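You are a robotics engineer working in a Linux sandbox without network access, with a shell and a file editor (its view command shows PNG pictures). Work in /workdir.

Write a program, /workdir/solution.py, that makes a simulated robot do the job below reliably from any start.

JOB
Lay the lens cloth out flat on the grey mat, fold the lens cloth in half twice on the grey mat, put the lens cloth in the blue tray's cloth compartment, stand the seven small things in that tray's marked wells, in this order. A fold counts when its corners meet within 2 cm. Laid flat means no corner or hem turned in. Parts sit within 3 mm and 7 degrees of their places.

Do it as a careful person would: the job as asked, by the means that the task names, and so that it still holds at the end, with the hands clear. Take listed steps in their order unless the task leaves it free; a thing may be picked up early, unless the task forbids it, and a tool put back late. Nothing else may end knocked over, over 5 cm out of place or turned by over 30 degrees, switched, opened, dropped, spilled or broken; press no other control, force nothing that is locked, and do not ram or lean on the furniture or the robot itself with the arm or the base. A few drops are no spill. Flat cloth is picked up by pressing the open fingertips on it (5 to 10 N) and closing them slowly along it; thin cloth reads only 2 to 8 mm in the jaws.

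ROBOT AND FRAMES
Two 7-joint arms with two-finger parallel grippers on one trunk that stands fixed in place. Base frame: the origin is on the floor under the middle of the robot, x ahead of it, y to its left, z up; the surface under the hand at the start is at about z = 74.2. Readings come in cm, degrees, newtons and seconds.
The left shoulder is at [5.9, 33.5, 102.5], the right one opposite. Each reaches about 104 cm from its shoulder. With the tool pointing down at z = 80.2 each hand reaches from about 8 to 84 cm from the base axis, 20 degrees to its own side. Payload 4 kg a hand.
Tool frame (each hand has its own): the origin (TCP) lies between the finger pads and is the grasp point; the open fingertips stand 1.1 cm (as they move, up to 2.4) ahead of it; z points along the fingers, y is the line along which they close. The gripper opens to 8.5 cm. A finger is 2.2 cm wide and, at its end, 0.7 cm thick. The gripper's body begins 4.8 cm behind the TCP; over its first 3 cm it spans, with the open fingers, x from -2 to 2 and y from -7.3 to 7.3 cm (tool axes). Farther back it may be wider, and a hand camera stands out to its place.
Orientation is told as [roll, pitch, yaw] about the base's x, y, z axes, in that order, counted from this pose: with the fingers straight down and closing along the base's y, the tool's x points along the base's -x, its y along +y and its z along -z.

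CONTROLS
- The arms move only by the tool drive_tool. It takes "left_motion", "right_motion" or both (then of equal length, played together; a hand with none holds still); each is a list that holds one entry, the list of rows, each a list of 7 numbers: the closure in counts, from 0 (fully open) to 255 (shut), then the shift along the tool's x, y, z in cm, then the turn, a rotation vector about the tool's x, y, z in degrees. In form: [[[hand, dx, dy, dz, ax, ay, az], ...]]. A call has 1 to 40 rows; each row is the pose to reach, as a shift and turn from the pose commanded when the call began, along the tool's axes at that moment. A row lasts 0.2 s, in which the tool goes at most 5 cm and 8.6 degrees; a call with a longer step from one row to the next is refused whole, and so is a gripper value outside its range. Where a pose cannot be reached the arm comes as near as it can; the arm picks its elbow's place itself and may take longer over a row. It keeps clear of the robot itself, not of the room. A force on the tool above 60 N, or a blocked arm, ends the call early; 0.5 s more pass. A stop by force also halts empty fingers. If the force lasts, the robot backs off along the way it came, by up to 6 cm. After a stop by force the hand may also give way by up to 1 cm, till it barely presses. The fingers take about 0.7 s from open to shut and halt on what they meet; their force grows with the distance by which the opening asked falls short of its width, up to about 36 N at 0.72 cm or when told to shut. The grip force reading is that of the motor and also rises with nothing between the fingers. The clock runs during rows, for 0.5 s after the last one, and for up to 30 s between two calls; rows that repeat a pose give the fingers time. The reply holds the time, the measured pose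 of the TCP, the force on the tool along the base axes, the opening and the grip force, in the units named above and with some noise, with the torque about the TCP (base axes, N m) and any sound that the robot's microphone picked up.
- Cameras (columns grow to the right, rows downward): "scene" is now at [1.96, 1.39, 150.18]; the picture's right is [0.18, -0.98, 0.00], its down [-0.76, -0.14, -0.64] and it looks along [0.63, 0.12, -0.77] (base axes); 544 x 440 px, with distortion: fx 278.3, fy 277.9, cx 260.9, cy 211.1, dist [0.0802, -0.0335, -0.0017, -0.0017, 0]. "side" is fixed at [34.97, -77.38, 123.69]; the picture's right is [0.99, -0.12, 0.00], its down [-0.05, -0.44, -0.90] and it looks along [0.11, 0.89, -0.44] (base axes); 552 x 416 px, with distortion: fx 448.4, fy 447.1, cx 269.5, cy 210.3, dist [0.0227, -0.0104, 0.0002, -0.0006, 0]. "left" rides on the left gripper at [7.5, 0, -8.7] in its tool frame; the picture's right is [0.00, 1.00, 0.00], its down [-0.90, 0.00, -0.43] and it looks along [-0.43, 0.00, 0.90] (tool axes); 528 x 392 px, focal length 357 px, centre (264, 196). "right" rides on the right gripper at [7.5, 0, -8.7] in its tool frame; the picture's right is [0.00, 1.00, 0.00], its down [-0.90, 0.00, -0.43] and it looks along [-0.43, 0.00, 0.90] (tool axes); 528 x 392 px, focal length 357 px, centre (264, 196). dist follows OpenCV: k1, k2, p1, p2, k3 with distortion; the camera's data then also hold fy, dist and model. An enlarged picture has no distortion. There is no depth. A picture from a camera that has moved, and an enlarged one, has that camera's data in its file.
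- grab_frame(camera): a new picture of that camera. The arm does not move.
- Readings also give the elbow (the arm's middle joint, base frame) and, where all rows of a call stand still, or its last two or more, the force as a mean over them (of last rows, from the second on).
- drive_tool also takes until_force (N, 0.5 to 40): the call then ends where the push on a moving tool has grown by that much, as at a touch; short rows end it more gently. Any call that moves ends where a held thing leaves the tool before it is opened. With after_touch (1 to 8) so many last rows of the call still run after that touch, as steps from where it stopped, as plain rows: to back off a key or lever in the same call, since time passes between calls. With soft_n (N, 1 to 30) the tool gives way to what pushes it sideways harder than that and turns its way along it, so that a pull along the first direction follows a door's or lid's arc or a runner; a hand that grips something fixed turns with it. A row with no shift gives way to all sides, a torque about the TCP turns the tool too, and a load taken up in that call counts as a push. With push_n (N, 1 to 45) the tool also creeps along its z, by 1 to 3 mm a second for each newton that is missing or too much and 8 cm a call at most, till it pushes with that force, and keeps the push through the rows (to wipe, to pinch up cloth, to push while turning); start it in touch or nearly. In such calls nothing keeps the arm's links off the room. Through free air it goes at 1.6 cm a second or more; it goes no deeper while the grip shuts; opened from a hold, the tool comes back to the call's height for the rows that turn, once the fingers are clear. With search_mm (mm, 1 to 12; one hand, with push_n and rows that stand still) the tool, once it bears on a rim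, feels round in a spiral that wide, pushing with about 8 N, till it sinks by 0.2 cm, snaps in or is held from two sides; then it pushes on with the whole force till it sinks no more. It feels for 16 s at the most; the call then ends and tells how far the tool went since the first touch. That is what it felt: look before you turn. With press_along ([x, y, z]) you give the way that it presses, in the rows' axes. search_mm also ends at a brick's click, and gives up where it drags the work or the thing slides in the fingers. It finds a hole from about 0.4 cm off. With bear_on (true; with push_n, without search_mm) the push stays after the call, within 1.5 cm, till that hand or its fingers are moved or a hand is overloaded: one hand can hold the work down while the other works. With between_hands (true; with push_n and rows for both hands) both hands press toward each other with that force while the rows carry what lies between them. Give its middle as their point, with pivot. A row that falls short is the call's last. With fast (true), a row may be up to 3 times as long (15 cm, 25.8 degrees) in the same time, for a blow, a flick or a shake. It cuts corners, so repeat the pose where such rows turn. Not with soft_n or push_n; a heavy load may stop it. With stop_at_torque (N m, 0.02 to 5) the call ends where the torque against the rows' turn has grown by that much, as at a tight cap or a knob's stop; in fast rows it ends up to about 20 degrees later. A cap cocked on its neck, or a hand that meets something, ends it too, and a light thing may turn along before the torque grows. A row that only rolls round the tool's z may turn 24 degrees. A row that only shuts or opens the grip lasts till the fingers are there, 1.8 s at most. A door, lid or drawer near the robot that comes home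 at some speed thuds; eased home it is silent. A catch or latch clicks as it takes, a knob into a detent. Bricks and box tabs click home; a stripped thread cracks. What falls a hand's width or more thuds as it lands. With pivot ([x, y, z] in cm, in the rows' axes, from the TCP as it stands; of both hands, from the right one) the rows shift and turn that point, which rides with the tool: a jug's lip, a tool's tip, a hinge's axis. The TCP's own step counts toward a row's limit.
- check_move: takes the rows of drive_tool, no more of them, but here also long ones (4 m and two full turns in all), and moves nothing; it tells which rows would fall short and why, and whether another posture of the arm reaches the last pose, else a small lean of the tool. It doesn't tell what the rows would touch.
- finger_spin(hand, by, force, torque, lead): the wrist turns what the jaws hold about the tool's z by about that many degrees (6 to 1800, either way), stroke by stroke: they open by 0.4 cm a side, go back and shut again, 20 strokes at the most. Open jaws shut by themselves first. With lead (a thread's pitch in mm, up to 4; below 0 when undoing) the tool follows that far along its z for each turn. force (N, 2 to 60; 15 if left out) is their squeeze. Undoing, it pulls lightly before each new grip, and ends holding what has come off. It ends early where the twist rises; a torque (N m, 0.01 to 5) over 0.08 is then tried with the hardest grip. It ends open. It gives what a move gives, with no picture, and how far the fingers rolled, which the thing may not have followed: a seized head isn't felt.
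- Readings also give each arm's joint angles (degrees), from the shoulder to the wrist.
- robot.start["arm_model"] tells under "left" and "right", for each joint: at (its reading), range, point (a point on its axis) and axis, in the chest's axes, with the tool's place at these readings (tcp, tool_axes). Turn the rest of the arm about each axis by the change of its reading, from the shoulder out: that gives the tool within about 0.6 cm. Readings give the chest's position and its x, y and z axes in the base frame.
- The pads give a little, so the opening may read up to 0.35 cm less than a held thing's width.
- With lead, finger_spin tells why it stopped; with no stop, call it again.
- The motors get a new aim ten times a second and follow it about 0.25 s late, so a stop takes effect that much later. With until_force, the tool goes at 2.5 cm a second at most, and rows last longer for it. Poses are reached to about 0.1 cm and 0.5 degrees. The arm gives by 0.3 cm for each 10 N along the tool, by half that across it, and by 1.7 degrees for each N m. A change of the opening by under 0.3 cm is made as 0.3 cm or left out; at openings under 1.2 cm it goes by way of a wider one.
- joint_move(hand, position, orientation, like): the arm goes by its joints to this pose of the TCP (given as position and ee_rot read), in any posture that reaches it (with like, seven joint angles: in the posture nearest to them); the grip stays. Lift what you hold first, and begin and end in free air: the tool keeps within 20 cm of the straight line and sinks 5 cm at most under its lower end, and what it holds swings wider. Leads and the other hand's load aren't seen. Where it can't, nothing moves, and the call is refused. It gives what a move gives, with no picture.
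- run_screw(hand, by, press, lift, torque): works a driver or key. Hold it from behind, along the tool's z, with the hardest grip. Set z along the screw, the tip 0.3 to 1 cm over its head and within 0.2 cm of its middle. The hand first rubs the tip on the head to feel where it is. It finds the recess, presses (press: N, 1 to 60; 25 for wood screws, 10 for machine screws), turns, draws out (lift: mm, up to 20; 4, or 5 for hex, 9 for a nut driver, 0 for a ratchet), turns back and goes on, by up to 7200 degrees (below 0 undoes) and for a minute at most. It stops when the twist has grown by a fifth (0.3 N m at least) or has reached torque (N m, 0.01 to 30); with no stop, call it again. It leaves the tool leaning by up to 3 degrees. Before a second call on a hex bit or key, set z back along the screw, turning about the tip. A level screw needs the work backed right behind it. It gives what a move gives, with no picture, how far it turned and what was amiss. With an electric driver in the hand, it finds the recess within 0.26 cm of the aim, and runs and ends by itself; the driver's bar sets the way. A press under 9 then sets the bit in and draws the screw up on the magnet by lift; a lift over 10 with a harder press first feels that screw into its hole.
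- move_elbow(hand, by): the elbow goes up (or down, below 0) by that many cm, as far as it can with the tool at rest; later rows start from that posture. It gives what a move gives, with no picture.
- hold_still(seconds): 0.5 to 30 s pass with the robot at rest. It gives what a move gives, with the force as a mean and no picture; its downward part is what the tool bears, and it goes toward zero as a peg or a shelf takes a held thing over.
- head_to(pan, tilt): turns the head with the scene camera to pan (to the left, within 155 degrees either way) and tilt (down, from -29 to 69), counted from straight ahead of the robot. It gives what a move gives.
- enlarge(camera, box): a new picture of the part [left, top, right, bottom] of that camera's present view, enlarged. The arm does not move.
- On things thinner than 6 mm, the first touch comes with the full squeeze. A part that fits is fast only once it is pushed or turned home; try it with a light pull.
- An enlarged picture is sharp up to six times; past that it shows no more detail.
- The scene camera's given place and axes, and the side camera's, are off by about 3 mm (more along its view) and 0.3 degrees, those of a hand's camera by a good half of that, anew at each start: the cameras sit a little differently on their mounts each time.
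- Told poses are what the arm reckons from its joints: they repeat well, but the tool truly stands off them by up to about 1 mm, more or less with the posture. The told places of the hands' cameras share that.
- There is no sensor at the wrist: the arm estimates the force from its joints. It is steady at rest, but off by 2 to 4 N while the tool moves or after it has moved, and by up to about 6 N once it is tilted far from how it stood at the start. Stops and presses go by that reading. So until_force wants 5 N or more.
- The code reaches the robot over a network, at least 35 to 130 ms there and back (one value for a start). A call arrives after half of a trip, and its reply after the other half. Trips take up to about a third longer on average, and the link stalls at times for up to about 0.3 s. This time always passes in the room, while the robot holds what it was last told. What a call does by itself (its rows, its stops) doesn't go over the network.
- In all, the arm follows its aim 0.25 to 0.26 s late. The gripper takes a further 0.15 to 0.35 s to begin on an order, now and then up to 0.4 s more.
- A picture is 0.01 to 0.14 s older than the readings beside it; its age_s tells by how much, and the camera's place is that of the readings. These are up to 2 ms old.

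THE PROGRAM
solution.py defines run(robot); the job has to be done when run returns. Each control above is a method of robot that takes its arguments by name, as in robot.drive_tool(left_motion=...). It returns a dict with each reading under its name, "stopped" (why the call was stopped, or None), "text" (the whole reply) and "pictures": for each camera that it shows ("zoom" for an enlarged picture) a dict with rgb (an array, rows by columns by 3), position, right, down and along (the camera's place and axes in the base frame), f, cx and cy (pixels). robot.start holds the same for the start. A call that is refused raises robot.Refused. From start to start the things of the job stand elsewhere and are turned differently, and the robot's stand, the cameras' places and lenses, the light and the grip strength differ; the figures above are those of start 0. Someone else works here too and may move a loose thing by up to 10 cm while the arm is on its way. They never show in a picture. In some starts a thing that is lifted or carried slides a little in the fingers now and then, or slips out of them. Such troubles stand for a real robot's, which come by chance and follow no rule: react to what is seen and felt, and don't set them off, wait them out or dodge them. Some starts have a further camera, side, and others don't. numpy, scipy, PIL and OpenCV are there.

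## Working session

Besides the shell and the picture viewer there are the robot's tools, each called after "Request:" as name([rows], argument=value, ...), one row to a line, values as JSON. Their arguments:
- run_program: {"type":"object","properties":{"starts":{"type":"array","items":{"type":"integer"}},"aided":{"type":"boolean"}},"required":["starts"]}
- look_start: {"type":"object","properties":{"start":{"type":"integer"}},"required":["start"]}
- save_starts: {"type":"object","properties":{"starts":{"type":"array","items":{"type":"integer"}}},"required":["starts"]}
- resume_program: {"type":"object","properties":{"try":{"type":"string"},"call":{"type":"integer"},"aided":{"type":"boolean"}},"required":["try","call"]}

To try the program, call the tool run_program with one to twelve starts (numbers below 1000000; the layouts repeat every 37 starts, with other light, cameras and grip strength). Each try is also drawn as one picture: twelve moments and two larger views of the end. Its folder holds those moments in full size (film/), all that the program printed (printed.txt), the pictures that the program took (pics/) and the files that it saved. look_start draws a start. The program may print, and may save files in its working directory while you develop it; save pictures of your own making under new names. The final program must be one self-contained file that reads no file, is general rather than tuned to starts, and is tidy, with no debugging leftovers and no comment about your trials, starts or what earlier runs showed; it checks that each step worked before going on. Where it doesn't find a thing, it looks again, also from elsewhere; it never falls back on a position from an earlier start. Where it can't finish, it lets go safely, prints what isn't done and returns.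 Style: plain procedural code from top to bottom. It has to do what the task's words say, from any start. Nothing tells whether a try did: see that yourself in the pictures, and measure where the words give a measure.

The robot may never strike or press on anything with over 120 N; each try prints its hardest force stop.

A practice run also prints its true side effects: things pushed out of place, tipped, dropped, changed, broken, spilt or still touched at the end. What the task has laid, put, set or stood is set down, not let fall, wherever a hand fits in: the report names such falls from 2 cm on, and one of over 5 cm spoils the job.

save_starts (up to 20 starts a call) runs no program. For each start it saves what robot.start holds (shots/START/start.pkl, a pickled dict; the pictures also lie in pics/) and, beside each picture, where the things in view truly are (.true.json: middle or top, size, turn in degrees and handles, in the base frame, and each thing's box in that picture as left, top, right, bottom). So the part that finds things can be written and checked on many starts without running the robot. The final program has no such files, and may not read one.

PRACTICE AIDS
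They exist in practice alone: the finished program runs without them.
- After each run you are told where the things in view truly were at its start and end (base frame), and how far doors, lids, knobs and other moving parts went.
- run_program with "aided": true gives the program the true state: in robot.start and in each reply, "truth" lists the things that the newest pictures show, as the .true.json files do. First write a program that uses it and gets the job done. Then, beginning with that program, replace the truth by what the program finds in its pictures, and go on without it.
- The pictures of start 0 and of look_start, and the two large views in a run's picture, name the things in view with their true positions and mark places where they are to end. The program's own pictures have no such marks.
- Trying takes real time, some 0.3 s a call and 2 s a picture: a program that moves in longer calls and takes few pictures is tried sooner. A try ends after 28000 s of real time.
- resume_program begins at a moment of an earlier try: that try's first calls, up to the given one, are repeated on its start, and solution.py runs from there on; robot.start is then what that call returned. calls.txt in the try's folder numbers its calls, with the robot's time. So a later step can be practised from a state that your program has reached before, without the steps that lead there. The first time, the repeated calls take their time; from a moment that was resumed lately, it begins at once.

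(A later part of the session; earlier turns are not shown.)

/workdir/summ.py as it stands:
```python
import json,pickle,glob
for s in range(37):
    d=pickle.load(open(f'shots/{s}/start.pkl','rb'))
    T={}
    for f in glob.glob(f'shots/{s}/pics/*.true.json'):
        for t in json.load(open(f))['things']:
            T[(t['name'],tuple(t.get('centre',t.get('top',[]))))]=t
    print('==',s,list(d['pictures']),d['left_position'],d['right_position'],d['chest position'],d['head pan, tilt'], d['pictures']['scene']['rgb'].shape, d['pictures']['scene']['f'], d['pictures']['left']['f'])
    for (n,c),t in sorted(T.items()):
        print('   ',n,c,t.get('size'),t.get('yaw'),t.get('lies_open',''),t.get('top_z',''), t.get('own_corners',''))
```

```bash
cd /workdir; python3 summ.py | grep -E "==|mat|compartment|lens cloth" | tail -72 | cut -c1-190
```

```text
== 19 ['scene', 'right', 'left', 'side'] [36.01, 53.26, 99.54] [37.09, 6.18, 98.78] [-0.02, 0.0, 102.47] [10.3, 62.6] (440, 544, 3) 257.3 356.7
    blue tray's cloth compartment (34.8, -27.5, 74.4) [19.8, 19.4] -90.0   
    grey mat (41.5, 4.5, 74.2) [38.0, 38.0] -90.0   
    lens cloth (51.2, 36.5, 75.6) None None 0.22 79.4 [[50.8, 44.6, 74.5], [52.4, 35.6, 74.1], [54.7, 23.0, 74.3], [46.1, 35.7, 74.8]]
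== 20 ['scene', 'right', 'left', 'side'] [45.31, 30.05, 108.13] [53.02, -11.87, 100.32] [0.01, -0.01, 102.49] [-0.1, 53.9] (440, 544, 3) 244.4 356.7
    blue tray's cloth compartment (49.8, -37.5, 74.4) [19.8, 19.4] -90.0   
    grey mat (56.5, -5.5, 74.2) [38.0, 38.0] -90.0   
    lens cloth (68.3, 29.1, 75.4) None None 0.26 79.3 [[69.2, 37.8, 74.1], [71.5, 31.1, 74.1], [73.3, 15.0, 74.1], [61.5, 28.8, 74.1]]
== 21 ['scene', 'right', 'left', 'side'] [46.1, 53.13, 108.15] [37.53, 1.02, 99.2] [0.0, -0.0, 102.49] [14.2, 57.3] (440, 544, 3) 250.5 356.7
    blue tray's cloth compartment (39.8, -22.5, 74.4) [19.8, 19.4] -90.0   
    grey mat (46.5, 9.5, 74.2) [38.0, 38.0] -90.0   
    lens cloth (57.5, 40.1, 76.1) None None 0.2 80.4 [[55.2, 48.6, 74.1], [58.1, 39.6, 74.1], [63.0, 27.4, 74.3], [54.3, 38.7, 75.8]]
== 22 ['scene', 'right', 'left', 'side'] [49.75, 30.31, 103.84] [43.57, -14.75, 108.47] [-0.02, 0.01, 102.48] [-13.4, 58.4] (440, 544, 3) 259.1 356.7
    blue tray's cloth compartment (34.8, -42.5, 74.4) [19.8, 19.4] -90.0   
    grey mat (41.5, -10.5, 74.2) [38.0, 38.0] -90.0   
    lens cloth (52.3, 25.0, 75.7) None None 0.22 79.2 [[49.9, 33.1, 74.1], [54.0, 23.9, 74.1], [60.8, 14.2, 74.1], [47.4, 21.5, 74.1]]
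== 23 ['scene', 'right', 'left', 'side'] [51.24, 55.08, 101.64] [37.62, -1.01, 99.66] [-0.0, -0.01, 102.48] [10.7, 58.7] (440, 544, 3) 245.1 356.7
    blue tray's cloth compartment (39.8, -27.5, 74.4) [19.8, 19.4] -90.0   
    grey mat (46.5, 4.5, 74.2) [38.0, 38.0] -90.0   
    lens cloth (59.7, 35.6, 76.4) None None 0.18 80.7 [[53.7, 43.4, 74.1], [59.2, 36.0, 74.1], [67.1, 24.9, 74.1], [55.7, 33.8, 74.1]]
== 24 ['scene', 'right', 'left', 'side'] [44.3, 31.54, 104.87] [45.48, -6.82, 103.51] [0.01, 0.0, 102.46] [-3.2, 56.5] (440, 544, 3) 233.3 356.7
    blue tray's cloth compartment (49.8, -37.5, 74.4) [19.8, 19.4] -90.0   
    grey mat (56.5, -5.5, 74.2) [38.0, 38.0] -90.0   
    lens cloth (66.5, 31.4, 75.8) None None 0.2 80.4 [[61.6, 40.8, 74.1], [66.8, 33.6, 74.1], [69.4, 18.3, 74.1], [62.0, 28.1, 74.1]]
== 25 ['scene', 'right', 'left', 'side'] [49.4, 22.52, 102.68] [45.17, -8.6, 107.25] [0.0, 0.0, 102.48] [-2.0, 56.0] (440, 544, 3) 243.4 356.7
    blue tray's cloth compartment (49.8, -42.5, 74.4) [19.8, 19.4] -90.0   
    grey mat (56.5, -10.5, 74.2) [38.0, 38.0] -90.0   
    lens cloth (60.7, 15.3, 76.0) None None 0.2 80.2 [[62.5, 23.4, 74.1], [63.7, 14.7, 74.2], [60.8, 2.0, 74.5], [56.1, 14.7, 75.5]]
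== 26 ['scene', 'right', 'left', 'side'] [53.93, 46.29, 99.65] [37.58, -1.93, 102.53] [-0.0, 0.01, 102.48] [-0.7, 62.4] (440, 544, 3) 229.0 356.7
    blue tray's cloth compartment (34.8, -37.5, 74.4) [19.8, 19.4] -90.0   
    grey mat (41.5, -5.5, 74.2) [38.0, 38.0] -90.0   
    lens cloth (52.1, 20.7, 75.8) None None 0.21 80.2 [[52.1, 29.0, 74.1], [54.5, 20.3, 74.3], [52.1, 7.1, 74.3], [57.5, 15.1, 75.1]]
== 27 ['scene', 'right', 'left', 'side'] [48.95, 39.19, 108.19] [45.44, -6.99, 102.88] [0.01, 0.03, 102.48] [2.3, 55.5] (440, 544, 3) 245.2 356.7
    blue tray's cloth compartment (44.8, -37.5, 74.4) [19.8, 19.4] -90.0   
    grey mat (51.5, -5.5, 74.2) [38.0, 38.0] -90.0   
    lens cloth (64.8, 20.8, 76.1) None None 0.22 81.0 [[60.7, 30.7, 74.1], [64.8, 21.4, 74.0], [73.8, 11.3, 74.1], [58.7, 16.5, 74.1]]
== 28 ['scene', 'right', 'left', 'side'] [49.04, 57.89, 105.75] [37.4, 3.97, 106.92] [0.0, -0.01, 102.48] [13.9, 59.4] (440, 544, 3) 241.2 356.7
    blue tray's cloth compartment (39.8, -27.5, 74.4) [19.8, 19.4] -90.0   
    grey mat (46.5, 4.5, 74.2) [38.0, 38.0] -90.0   
    lens cloth (58.3, 39.1, 75.7) None None 0.2 79.4 [[55.3, 45.5, 74.1], [60.1, 39.4, 74.1], [64.7, 27.4, 74.1], [55.2, 37.5, 75.8]]
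== 29 ['scene', 'right', 'left', 'side'] [50.09, 37.65, 105.71] [37.42, -4.27, 104.62] [-0.0, 0.01, 102.47] [0.0, 57.3] (440, 544, 3) 248.3 356.7
    blue tray's cloth compartment (44.8, -37.5, 74.4) [19.8, 19.4] -90.0   
    grey mat (51.5, -5.5, 74.2) [38.0, 38.0] -90.0   
    lens cloth (61.5, 21.0, 76.1) None None 0.19 80.0 [[62.6, 29.8, 74.1], [63.7, 20.8, 74.1], [61.7, 7.6, 74.3], [57.1, 19.5, 76.5]]
== 30 ['scene', 'right', 'left', 'side'] [44.34, 44.24, 109.44] [37.64, -0.71, 104.29] [0.01, 0.01, 102.48] [5.3, 61.1] (440, 544, 3) 236.3 356.7
    blue tray's cloth compartment (34.8, -32.5, 74.4) [19.8, 19.4] -90.0   
    grey mat (41.5, -0.5, 74.2) [38.0, 38.0] -90.0   
    lens cloth (51.4, 35.5, 75.6) None None 0.21 79.3 [[47.5, 42.4, 74.1], [52.6, 36.6, 74.2], [60.7, 24.7, 74.1], [47.7, 31.4, 75.7]]
== 31 ['scene', 'right', 'left', 'side'] [50.07, 37.76, 99.15] [45.28, -7.84, 106.88] [-0.0, 0.02, 102.48] [-1.5, 62.7] (440, 544, 3) 229.4 356.7
    blue tray's cloth compartment (34.8, -37.5, 74.4) [19.8, 19.4] -90.0   
    grey mat (41.5, -5.5, 74.2) [38.0, 38.0] -90.0   
    lens cloth (48.3, 29.6, 75.8) None None 0.21 79.9 [[47.8, 40.2, 74.1], [50.2, 30.6, 74.0], [54.2, 17.3, 74.1], [47.0, 33.7, 78.3]]
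== 32 ['scene', 'right', 'left', 'side'] [42.91, 33.32, 105.58] [45.72, -5.01, 100.9] [-0.01, -0.0, 102.49] [8.2, 55.5] (440, 544, 3) 230.6 356.7
    blue tray's cloth compartment (44.8, -32.5, 74.4) [19.8, 19.4] -90.0   
    grey mat (51.5, -0.5, 74.2) [38.0, 38.0] -90.0   
    lens cloth (64.8, 22.8, 75.7) None None 0.21 80.9 [[57.7, 32.2, 74.1], [65.3, 26.7, 74.1], [74.2, 11.5, 74.1], [61.4, 18.2, 74.4]]
== 33 ['scene', 'right', 'left', 'side'] [45.5, 29.79, 103.36] [45.08, -8.91, 108.73] [-0.0, -0.01, 102.48] [-0.6, 66.3] (440, 544, 3) 259.3 356.7
    blue tray's cloth compartment (39.8, -37.5, 74.4) [19.8, 19.4] -90.0   
    grey mat (46.5, -5.5, 74.2) [38.0, 38.0] -90.0   
    lens cloth (56.3, 31.8, 75.7) None None 0.22 79.0 [[51.7, 39.1, 74.1], [57.5, 33.2, 74.1], [66.6, 22.0, 74.1], [53.0, 28.7, 74.1]]
== 34 ['scene', 'right', 'left', 'side'] [47.13, 45.82, 109.29] [53.46, -9.78, 98.84] [-0.0, 0.0, 102.47] [4.7, 56.5] (440, 544, 3) 276.0 356.7
    blue tray's cloth compartment (44.8, -32.5, 74.4) [19.8, 19.4] -90.0   
    grey mat (51.5, -0.5, 74.2) [38.0, 38.0] -90.0   
    lens cloth (58.1, 27.5, 75.7) None None 0.2 80.3 [[52.4, 35.5, 74.1], [60.2, 30.0, 74.0], [65.6, 15.2, 74.3], [54.4, 29.3, 77.5]]
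== 35 ['scene', 'right', 'left', 'side'] [52.23, 38.96, 103.92] [53.29, -10.49, 101.15] [0.01, 0.0, 102.48] [-4.8, 62.6] (440, 544, 3) 237.2 356.7
    blue tray's cloth compartment (34.8, -42.5, 74.4) [19.8, 19.4] -90.0   
    grey mat (41.5, -10.5, 74.2) [38.0, 38.0] -90.0   
    lens cloth (51.5, 15.9, 75.9) None None 0.21 80.4 [[49.9, 26.7, 74.1], [52.5, 18.3, 74.0], [56.1, 2.8, 74.3], [45.5, 14.5, 74.1]]
== 36 ['scene', 'right', 'left', 'side'] [45.13, 30.4, 107.44] [42.74, -16.97, 107.69] [-0.02, 0.01, 102.48] [-1.2, 62.9] (440, 544, 3) 259.6 356.7
    blue tray's cloth compartment (49.8, -42.5, 74.4) [19.8, 19.4] -90.0   
    grey mat (56.5, -10.5, 74.2) [38.0, 38.0] -90.0   
    lens cloth (65.2, 25.7, 75.7) None None 0.22 80.2 [[61.8, 34.0, 74.1], [67.4, 26.3, 74.1], [73.8, 14.6, 74.1], [60.1, 21.8, 74.1]]
```

View /tmp/m0.png

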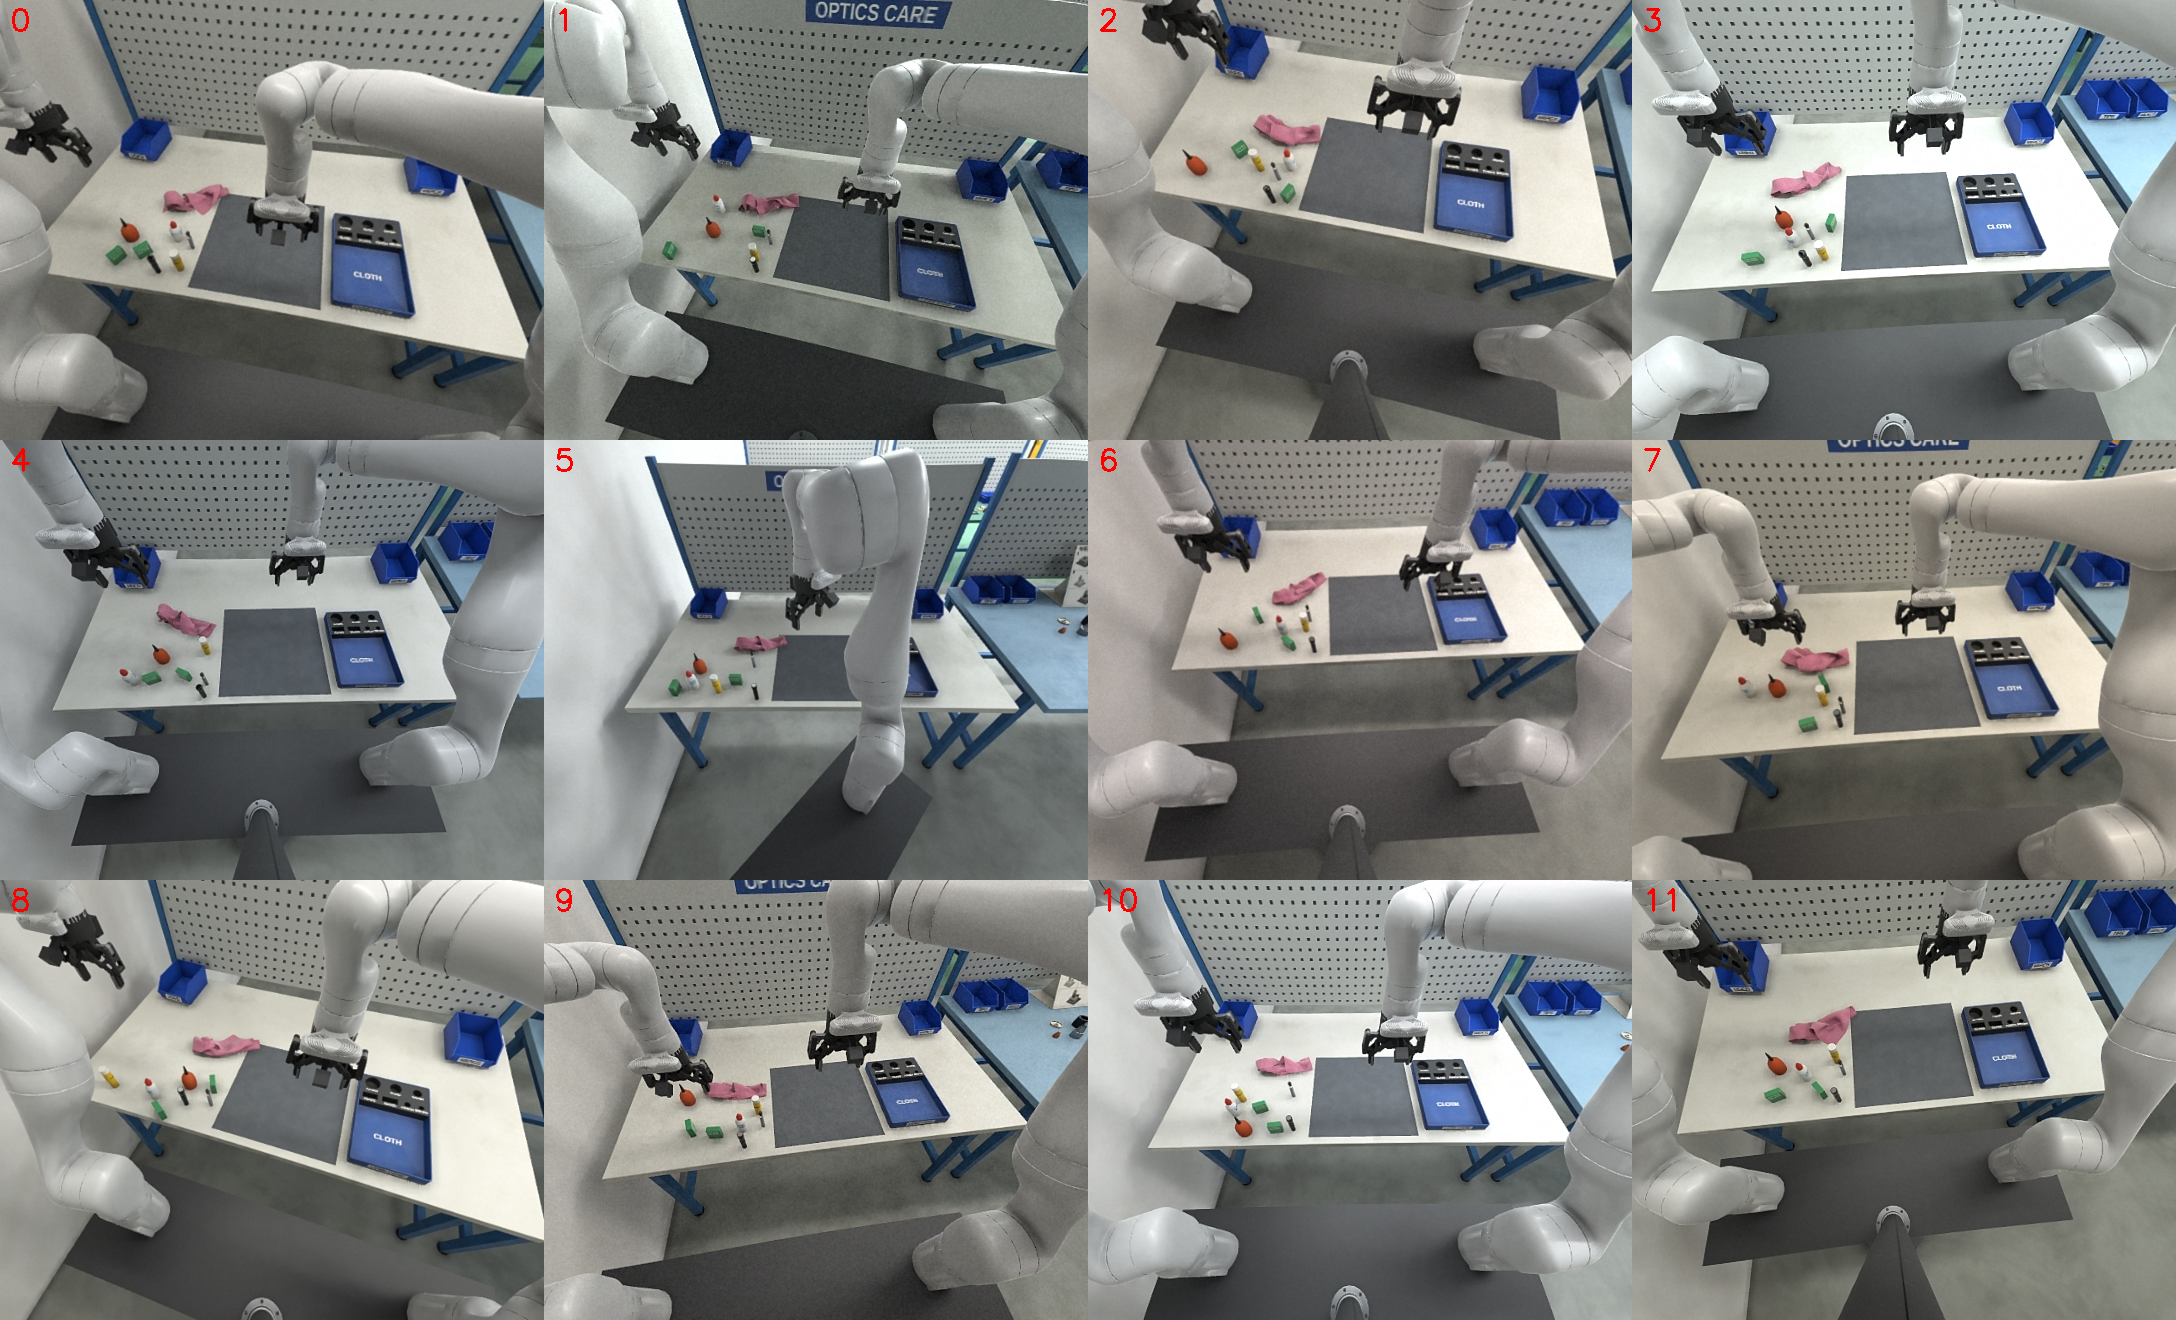

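View /tmp/m12.png

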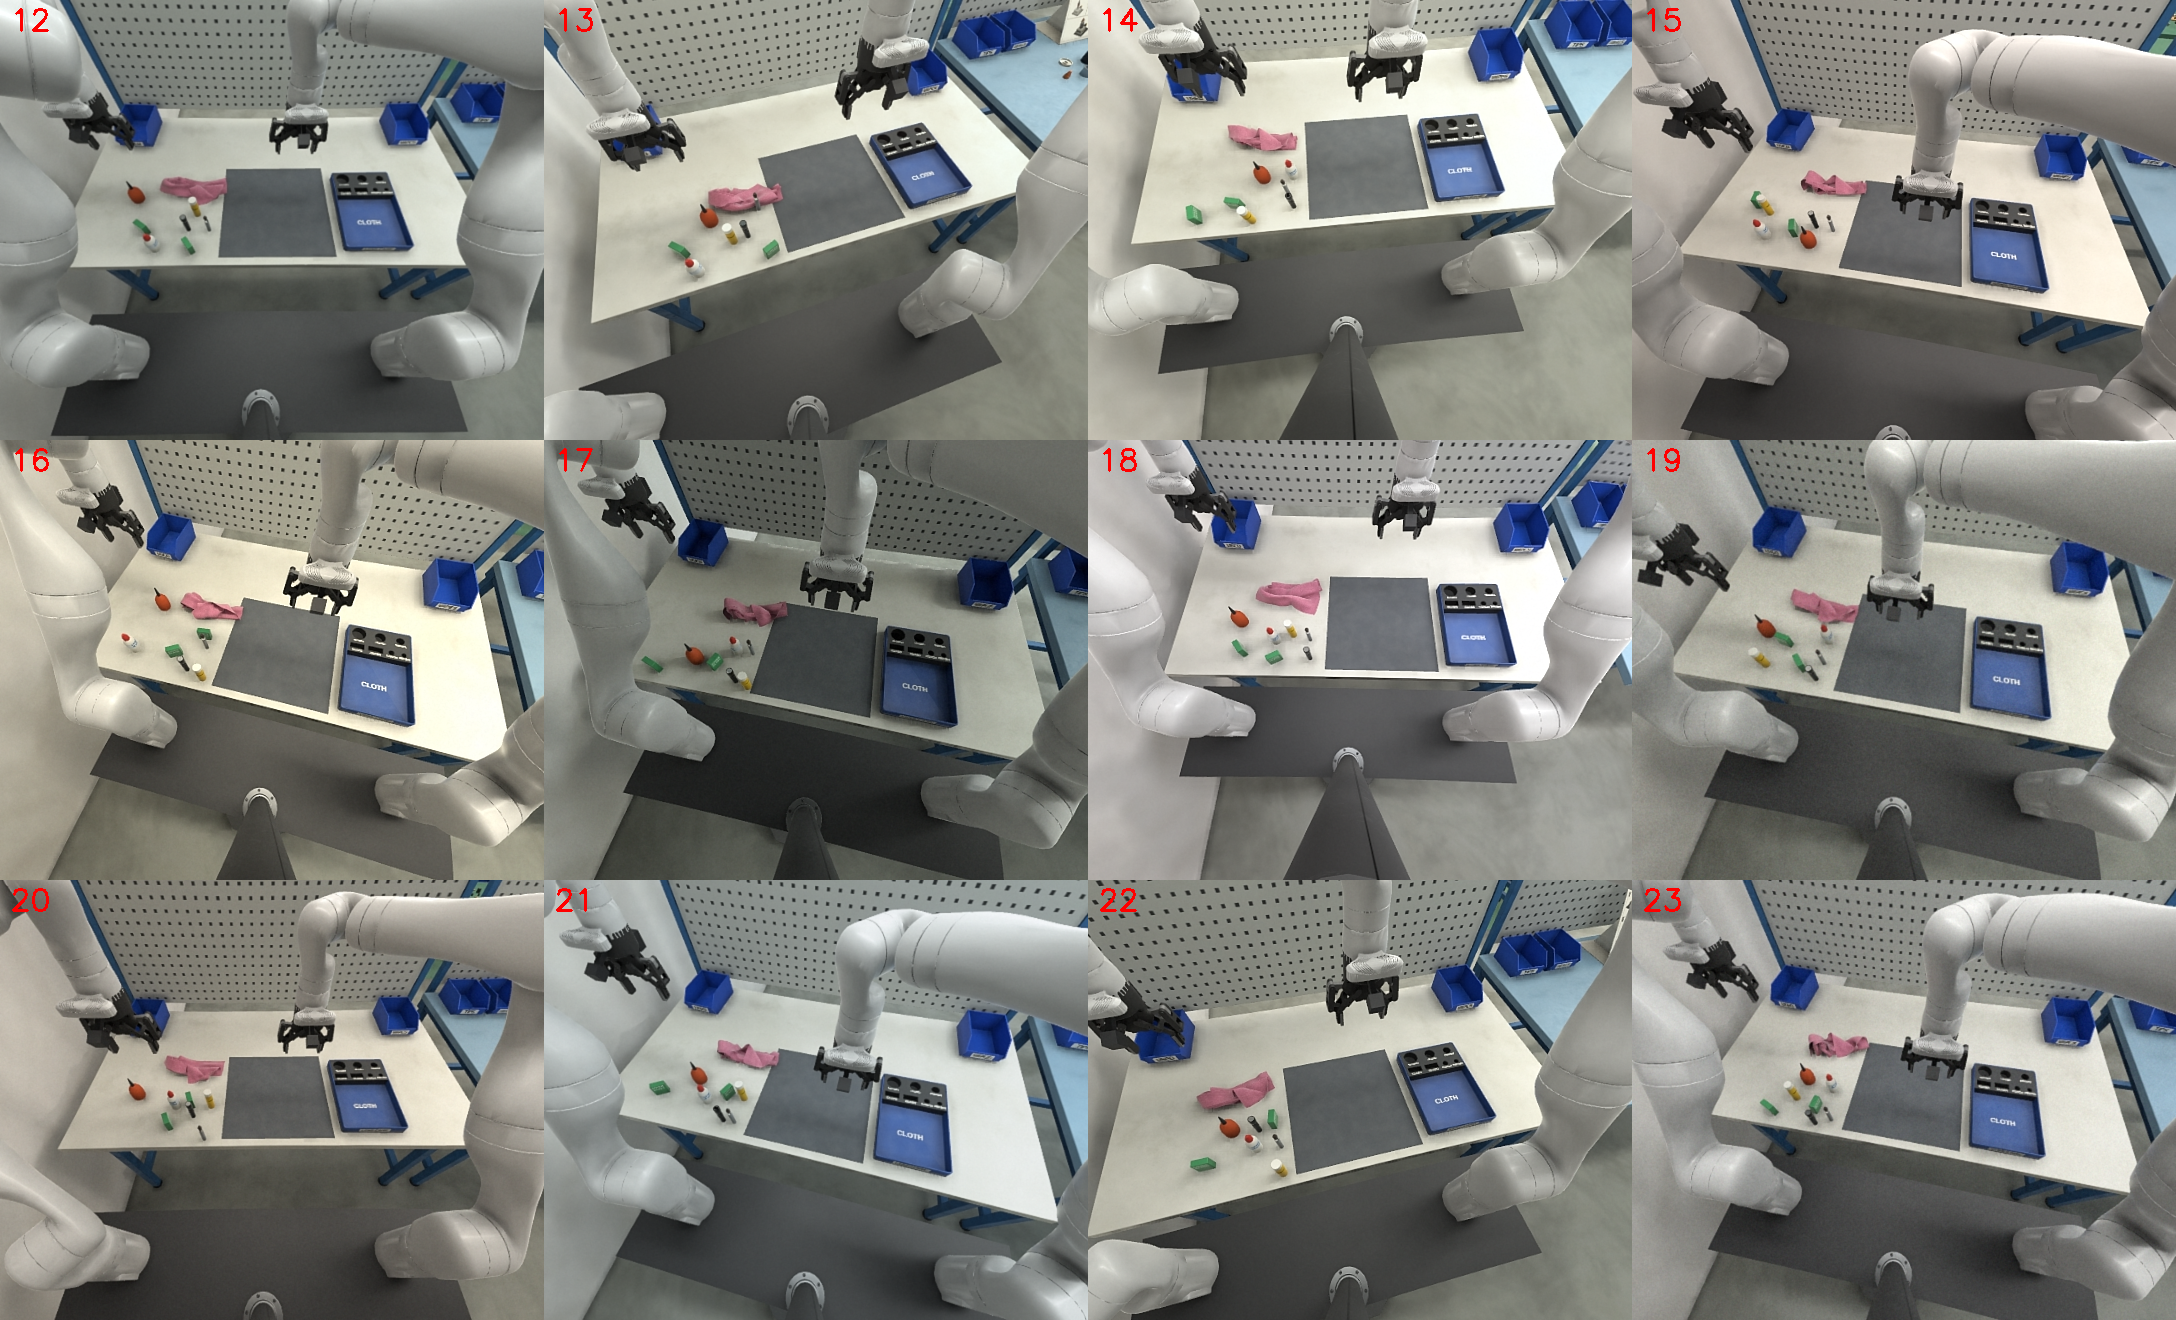

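View /tmp/m24.png

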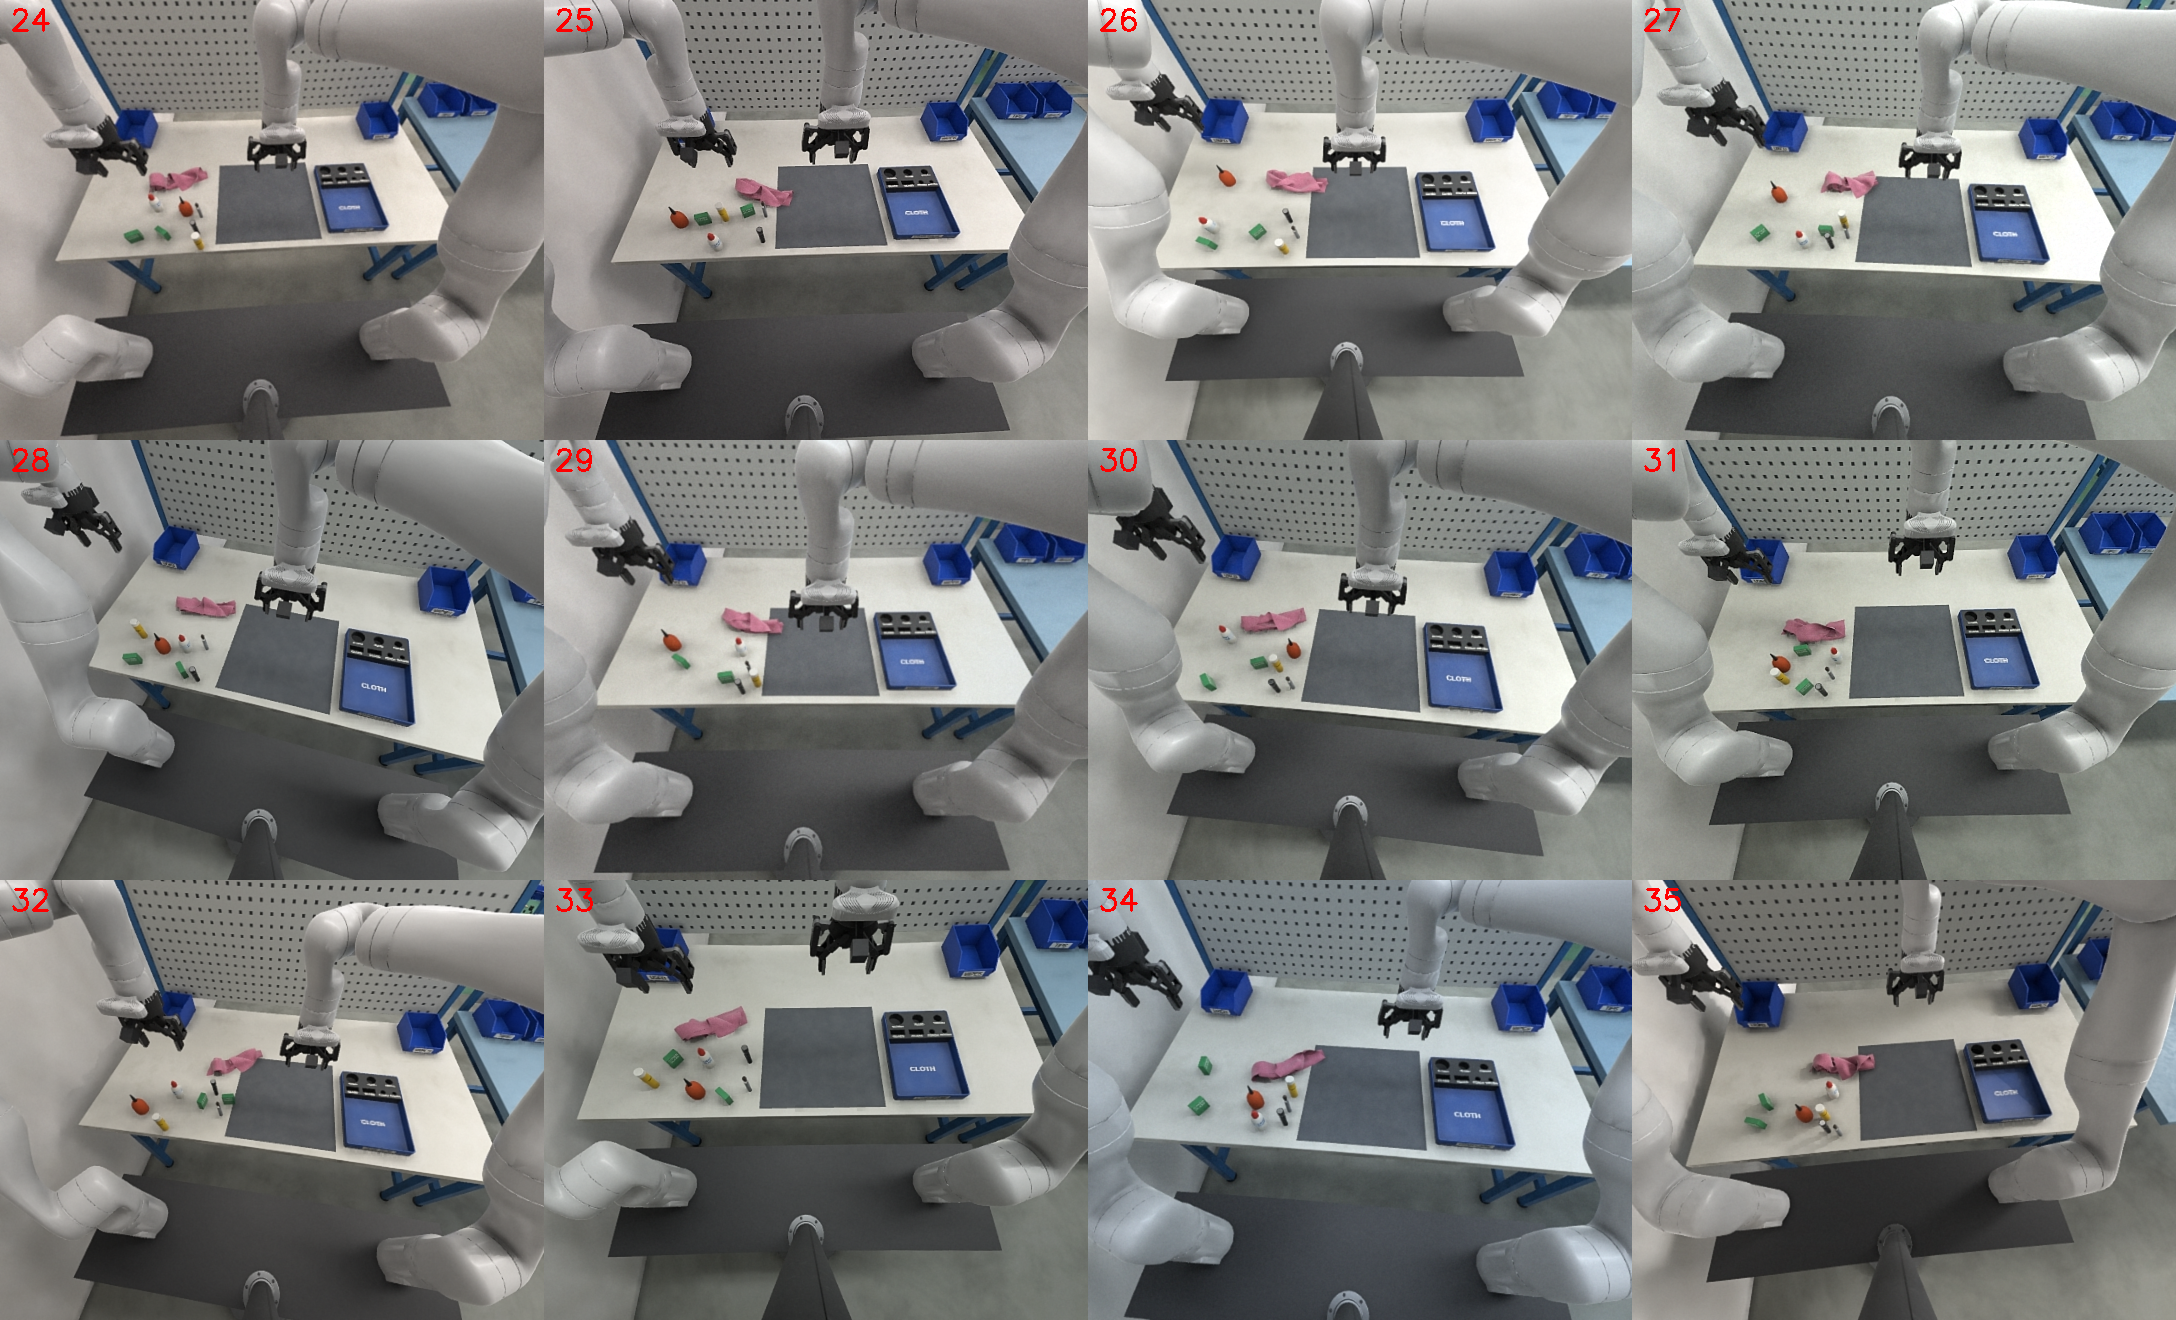

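```bash
mkdir -p /workdir/dev && cd /workdir && cat > dev/base.py <<'E'
import math
import pickle
import time

import cv2
import numpy as np
from scipy import ndimage, optimize
from scipy.spatial.transform import Rotation as Rot

DOWN = np.diag([-1.0, 1.0, -1.0])
HANDS = ("left", "right")
S = {}


def vec(*a):
    return np.array(a, float).ravel()


def unit(v):
    return np.asarray(v, float) / (np.linalg.norm(v) + 1e-12)


def turned(yaw, pitch=0.0, roll=0.0):
    return Rot.from_euler("xyz", [roll, pitch, yaw], degrees=True).as_matrix() @ DOWN


def note(reply):
    if "left_position" in reply:
        S["now"] = reply
    return reply


def pos(hand):
    return vec(S["now"][hand + "_position"])


def axes(hand):
    r = S["now"][hand + "_ee_rot"]
    return turned(r[2], r[1], r[0])


def width(hand):
    return S["now"][hand + "_grip_width"]


def counts(opening):
    return float(np.clip(255 * (1 - opening / 8.53), 0, 255))


def blend(Ra, Rb, t):
    return Ra @ Rot.from_rotvec(t * Rot.from_matrix(Ra.T @ Rb).as_rotvec()).as_matrix()


def angle_between(Ra, Rb):
    return math.degrees(Rot.from_matrix(Ra.T @ Rb).magnitude())


def play(paths, **options):
    """paths: hand -> list of (position, axes, grip counts), one per row."""
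    n = len(next(iter(paths.values())))
    for first in range(0, n, 40):
        motions = {}
        for hand, path in paths.items():
            p0, R0 = pos(hand), axes(hand)
            motions[hand + "_motion"] = [[
                [float(g), *map(float, R0.T @ (p - p0)), *map(float, Rot.from_matrix(R0.T @ R).as_rotvec(degrees=True))]
                for p, R, g in path[first:first + 40]]]
            S["grip"][hand] = path[first:first + 40][-1][2]
        reply = note(S["robot"].drive_tool(**motions, **options))
        if reply["stopped"]:
            break
    return reply


def move(goals, step=4.0, turn=7.5, rest=0, **options):
    """goals: hand -> list of waypoints (position, axes or None[, grip])."""
    paths = {h: [] for h in goals}
    at = {h: (pos(h), axes(h), S["grip"][h]) for h in goals}
    for k in range(len(next(iter(goals.values())))):
        to = {}
        for h, ways in goals.items():
            w = ways[k]
            to[h] = (at[h][0] if w[0] is None else vec(w[0]), at[h][1] if w[1] is None else w[1], w[2] if len(w) > 2 else at[h][2])
        n = max(1, *(math.ceil(max(np.linalg.norm(to[h][0] - at[h][0]) / step, angle_between(at[h][1], to[h][1]) / turn)) for h in goals))
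        for h in goals:
            for i in range(1, n + 1):
                t = i / n
                paths[h].append((at[h][0] + t * (to[h][0] - at[h][0]), blend(at[h][1], to[h][1], t), to[h][2]))
        at = to
    for h in goals:
        paths[h] += [paths[h][-1]] * rest
    return play(paths, **options)


def go(hand, p, R=None, grip=None, **options):
    return move({hand: [(p, R, S["grip"][hand] if grip is None else grip)]}, **options)


def begin(robot):
    S.update(robot=robot, now=robot.start, grip={h: counts(robot.start[h + "_grip_width"]) for h in HANDS})


def dump(name, obj):
    pickle.dump(obj, open(name + ".pkl", "wb"))


def truth(reply, name):
    return [t for t in reply.get("truth", {}).get("things", []) if t["name"] == name] if isinstance(reply.get("truth"), dict) else [t for t in reply.get("truth", []) if t["name"] == name]
E
cat > dev/e1.py <<'E'

def run(robot):
    begin(robot)
    print(type(robot.start['truth']), robot.start['truth'])
    cl = truth(robot.start, "lens cloth")[0]
    tr = truth(robot.start, "lens care tray")[0]
    t0=time.time()
    r = move({"left": [(vec(cl["centre"][0]-4, cl["centre"][1], 100), turned(0))], "right": [(vec(tr["centre"][0]+4, tr["centre"][1], 92), turned(0))]})
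    print(time.time()-t0, r.keys(), r["pictures"].keys()); print(r["text"]); print(r.get("truth"))
    for c in ("left","right"):
        t0=time.time()
        r = robot.grab_frame(camera=c); print(time.time()-t0, r.keys(), r["text"]); dump(c, r)
    r = robot.enlarge(camera="right", box=[132,98,396,294]); print(r["text"], {k:(v if k!='rgb' else v.shape) for k,v in r["pictures"]["zoom"].items()}); dump("zoomr", r)
    r = robot.enlarge(camera="left", box=[132,98,396,294]); dump("zooml", r)
    r = move({"left": [(vec(40, 42, 100), turned(0))], "right": [(vec(tr["centre"][0]+11, tr["centre"][1], 84), turned(0,-25.5))]})
    print(r["text"])
    r = robot.grab_frame(camera="left"); dump("l2", r)
    r = robot.grab_frame(camera="right"); dump("r2", r)
    r = robot.enlarge(camera="scene", box=[90,170,240,290]); print({k:(v if k!='rgb' else v.shape) for k,v in r["pictures"]["zoom"].items()}); dump("zs", r)
    for g in (60,120,180,220,240,255):
        r = go("right", None, None, g, rest=3); print(g, width("right"), r["right_grasp_force"], r["t"])
E
cat dev/base.py dev/e1.py > solution.py
```

```text
(no output)
```

Request:
run_program(starts=[0], aided=true)

```text
start 0: the program ran to its end; ended at 15 s after 15 calls; force stops 0; side effects: none; picture: runs/003_start0/film.png
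truly, at the start (base frame, cm): lens cloth middle [63.8, 38.0, 76.0], its own corners [[57.3, 46.6, 74.1], [63.3, 41.2, 74.1], [70.9, 26.2, 74.2], [58.8, 32.6, 74.1]], 21% lying open; grey mat top [51.5, 9.5, 74.2], turned -90.0 degrees; blue tray's cloth compartment top [44.8, -22.5, 74.4], turned -90.0 degrees; air blower middle [45.8, 51.6, 79.2], turned 19.0 degrees; lens fluid bottle middle [48.0, 37.0, 78.6], turned 124.0 degrees; swab tube middle [37.9, 32.6, 78.5], turned -2.0 degrees; pen torch middle [35.8, 38.6, 78.1], turned -118.0 degrees; lens brush middle [45.4, 31.4, 78.4], turned -97.0 degrees; cover glass box middle [40.7, 44.9, 76.5], turned 140.0 degrees; cover glass box middle [37.7, 51.7, 76.5], turned 155.0 degrees; lens care tray middle [50.0, -22.5, 75.7], turned -90.0 degrees
truly, at the end (base frame, cm): lens cloth middle [63.8, 38.0, 76.0], its own corners [[57.3, 46.6, 74.1], [63.3, 41.2, 74.1], [70.9, 26.2, 74.2], [58.8, 32.6, 74.1]], 21% lying open; grey mat top [51.5, 9.5, 74.2], turned -90.0 degrees; blue tray's cloth compartment top [44.8, -22.5, 74.4], turned -90.0 degrees; air blower middle [45.8, 51.6, 79.2], turned 19.0 degrees; lens fluid bottle middle [48.0, 37.0, 78.6], turned 124.0 degrees; swab tube middle [37.9, 32.6, 78.5], turned -2.0 degrees; pen torch middle [35.8, 38.6, 78.1], turned -118.0 degrees; lens brush middle [45.4, 31.4, 78.4], turned -97.0 degrees; cover glass box middle [40.7, 44.9, 76.5], turned 140.0 degrees; cover glass box middle [37.7, 51.7, 76.5], turned 155.0 degrees; lens care tray middle [50.0, -22.5, 75.7], turned -90.0 degrees; bench bin middle [90.0, -46.0, 78.2], turned -90.0 degrees
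74.0, 83.2]}, {'name': 'swab tube', 'centre': [37.9, 32.6, 78.5], 'size': [2.6, 2.6, 9.0], 'yaw': -2.0, 'tilt': 0, 'foot_top_z': [74.0, 83.0]}, {'name': 'pen torch', 'centre': [35.8, 38.6, 78.1], 'size': [2.0, 2.0, 8.2], 'yaw': -118.0, 'tilt': 0, 'foot_top_z': [74.0, 82.2]}, {'name': 'lens brush', 'centre': [45.4, 31.4, 78.4], 'size': [1.4, 1.4, 8.8], 'yaw': -97.0, 'tilt': 0, 'foot_top_z': [74.0, 82.8]}, {'name': 'cover glass box', 'centre': [40.7, 44.9, 76.5], 'size': [4.4, 1.8, 5.0], 'yaw': 140.0, 'tilt': 0, 'foot_top_z': [74.0, 79.0]}, {'name': 'cover glass box', 'centre': [37.7, 51.7, 76.5], 'size': [4.4, 1.8, 5.0], 'yaw': 155.0, 'tilt': 0, 'foot_top_z': [74.0, 79.0]}, {'name': 'lens care tray', 'centre': [50.0, -22.5, 75.7], 'size': [20.8, 30.8, 3.4], 'yaw': -90.0, 'tilt': 0, 'foot_top_z': [74.0, 77.4]}]
0.9190337657928467 dict_keys(['stopped', 'text', 'taken', 'truth', 'pictures']) taken
0.6796579360961914 dict_keys(['stopped', 'text', 'taken', 'truth', 'pictures']) taken
2.00 times; it has an f, cx and cy of its own {'position': array([ 46.53, -22.53, 100.69]), 'right': array([1.0e-04, 1.0e+00, 1.9e-03]), 'down': array([ 9.029e-01, -8.000e-04,  4.299e-01]), 'along': array([ 0.4299,  0.0016, -0.9029]), 'f': 713.3, 'cx': 264.0, 'cy': 196.0, 'age_s': 0.026, 'rgb': (392, 528, 3)}
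t: 4.4
left_position: [39.97, 41.99, 99.95]
left_ee_rot: [-0.1, -0.3, 0.0]
left_ft_force: [0.7, 0.0, 0.5]
left_moment: [-0.05, 0.26, 0.06]
left_grip_width: 8.53
left_grasp_force: 0.1
left_joint angles: [16.6, 9.5, 37.2, 106.9, -6.5, 65.4, -157.1]
left_elbow: [13.21, 31.5, 143.89]
right_position: [60.95, -22.55, 84.05]
right_ee_rot: [0.0, -25.3, -0.1]
right_ft_force: [0.8, -0.6, -0.7]
right_moment: [-0.07, 0.13, 0.05]
right_grip_width: 8.53
right_grasp_force: 0.0
right_joint angles: [16.8, 34.7, 4.2, 108.0, 15.8, 13.3, 151.3]
right_elbow: [29.1, -26.6, 137.1]
left joints allow a turn about the tool's z of: [340.0, -20.0]
right joints allow a turn about the tool's z of: [360.0, -70.0]
chest position: [0.02, 0.0, 102.49]
chest axes: [[1.0, 0.0001, -0.0001], [-0.0001, 1.0, 0.0], [0.0001, 0.0, 1.0]]
head pan, tilt: [10.4, 50.2]
{'position': array([  1.96,   1.39, 150.18]), 'right': array([ 0.1806, -0.9836,  0.    ]), 'down': array([-0.7552, -0.1386, -0.6407]), 'along': array([ 0.6302,  0.1157, -0.7678]), 'f': 1027.5, 'cx': 617.2, 'cy': 151.4, 'age_s': 0.03, 'rgb': (442, 544, 3)}
60 6.51 0.0 6.5
120 4.51 0.1 8.3
180 2.51 0.0 10.1
220 1.11 0.0 11.9
240 0.43 0.0 13.7
255 0.0 29.4 15.4
```

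```bash
cd /workdir; ls -R runs/003_start0 | head -60; cat runs/003_start0/calls.txt; cut -c1-400 runs/003_start0/printed.txt | head -30
python3 -c "
import pickle,numpy as np
from PIL import Image
L=lambda n,c: pickle.load(open(f'runs/003_start0/{n}.pkl','rb'))['pictures'][c]['rgb']
ims=[L('left','left'),L('zooml','zoom'),L('l2','left'),L('right','right'),L('zoomr','zoom'),L('r2','right')]
Image.fromarray(np.vstack([np.hstack(ims[:3]),np.hstack(ims[3:])])).save('/tmp/a.png')
"
```

```text
runs/003_start0:
calls.txt
film
film.png
l2.pkl
left.pkl
pics
printed.txt
r2.pkl
right.pkl
solution.py
zooml.pkl
zoomr.pkl
zs.pkl

runs/003_start0/film:
00_0s.png
01_0s.png
02_6s.png
03_6s.png
04_6s.png
05_6s.png
06_12s.png
07_12s.png
08_12s.png
09_12s.png
10_15s.png
11_15s.png

runs/003_start0/pics:
000_left.json
000_left.png
000_right.json
000_right.png
000_scene.json
000_scene.png
000_side.json
000_side.png
002_left.json
002_left.png
003_right.json
003_right.png
004_zoom.json
004_zoom.png
005_zoom.json
005_zoom.png
007_left.json
007_left.png
008_right.json
008_right.png
009_zoom.json
009_zoom.png
1 2.2 s drive_tool
2 2.3 s grab_frame
3 2.4 s grab_frame
4 2.5 s enlarge
5 2.6 s enlarge
6 4.4 s drive_tool
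7 4.5 s grab_frame
8 4.6 s grab_frame
9 4.7 s enlarge
10 6.5 s drive_tool
11 8.3 s drive_tool
12 10.1 s drive_tool
13 11.9 s drive_tool
14 13.7 s drive_tool
15 15.4 s drive_tool
<class 'list'> [{'name': 'lens cloth', 'centre': [63.8, 38.0, 76.0], 'corners': [[73.3, 27.6, 74.4], [61.4, 47.3, 74.2], [57.3, 46.6, 74.1], [70.0, 25.7, 74.8]], 'top_z': 80.7, 'own_corners': [[57.3, 46.6, 74.1], [63.3, 41.2, 74.1], [70.9, 26.2, 74.2], [58.8, 32.6, 74.1]], 'lies_open': 0.21}, {'name': 'grey mat', 'top': [51.5, 9.5, 74.2], 'size': [38.0, 38.0], 'yaw': -90.0}, {'name': "blue tray's 
2.5213987827301025 dict_keys(['stopped', 'text', 't', 'left_position', 'left_ee_rot', 'left_ft_force', 'left_moment', 'left_grip_width', 'left_grasp_force', 'left_joint angles', 'left_elbow', 'right_position', 'right_ee_rot', 'right_ft_force', 'right_moment', 'right_grip_width', 'right_grasp_force', 'right_joint angles', 'right_elbow', "left joints allow a turn about the tool's z of", "right joint
t: 2.2
left_position: [59.81, 37.99, 99.96]
left_ee_rot: [0.2, 0.1, 0.0]
left_ft_force: [-1.9, 1.1, -1.7]
left_moment: [-0.23, -0.15, 0.1]
left_grip_width: 8.53
left_grasp_force: 0.1
left_joint angles: [11.9, 35.6, 32.6, 69.3, -18.3, 80.2, -161.2]
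left_elbow: [30.4, 28.51, 136.51]
right_position: [54.05, -22.49, 91.96]
right_ee_rot: [0.2, 0.0, 0.1]
right_ft_force: [0.9, -0.9, -0.2]
right_moment: [0.09, 0.18, -0.11]
right_grip_width: 8.53
right_grasp_force: 0.1
right_joint angles: [12.2, 31.3, 0.2, 88.3, -0.4, 60.4, 168.2]
right_elbow: [27.5, -28.91, 138.41]
left joints allow a turn about the tool's z of: [360.0, -30.0]
right joints allow a turn about the tool's z of: [360.0, -60.0]
chest position: [0.01, 0.0, 102.49]
chest axes: [[1.0, -0.0001, 0.0], [0.0001, 1.0, 0.0], [0.0, 0.0, 1.0]]
head pan, tilt: [10.4, 50.2]
[{'name': 'lens cloth', 'centre': [63.8, 38.0, 76.0], 'corners': [[73.3, 27.6, 74.4], [61.4, 47.3, 74.2], [57.3, 46.6, 74.1], [70.0, 25.7, 74.8]], 'top_z': 80.7, 'own_corners': [[57.3, 46.6, 74.1], [63.3, 41.2, 74.1], [70.9, 26.2, 74.2], [58.8, 32.6, 74.1]], 'lies_open': 0.21}, {'name': 'grey mat', 'top': [51.5, 9.5, 74.2], 'size': [38.0, 38.0], 'yaw': -90.0}, {'name': "blue tray's cloth compartme
0.9190337657928467 dict_keys(['stopped', 'text', 'taken', 'truth', 'pictures']) taken
0.6796579360961914 dict_keys(['stopped', 'text', 'taken', 'truth', 'pictures']) taken
2.00 times; it has an f, cx and cy of its own {'position': array([ 46.53, -22.53, 100.69]), 'right': array([1.0e-04, 1.0e+00, 1.9e-03]), 'down': array([ 9.029e-01, -8.000e-04,  4.299e-01]), 'along': array([ 0.4299,  0.0016, -0.9029]), 'f': 713.3, 'cx': 264.0, 'cy': 196.0, 'age_s': 0.026, 'rgb': (392, 528, 3)}
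t: 4.4
left_position: [39.97, 41.99, 99.95]
```

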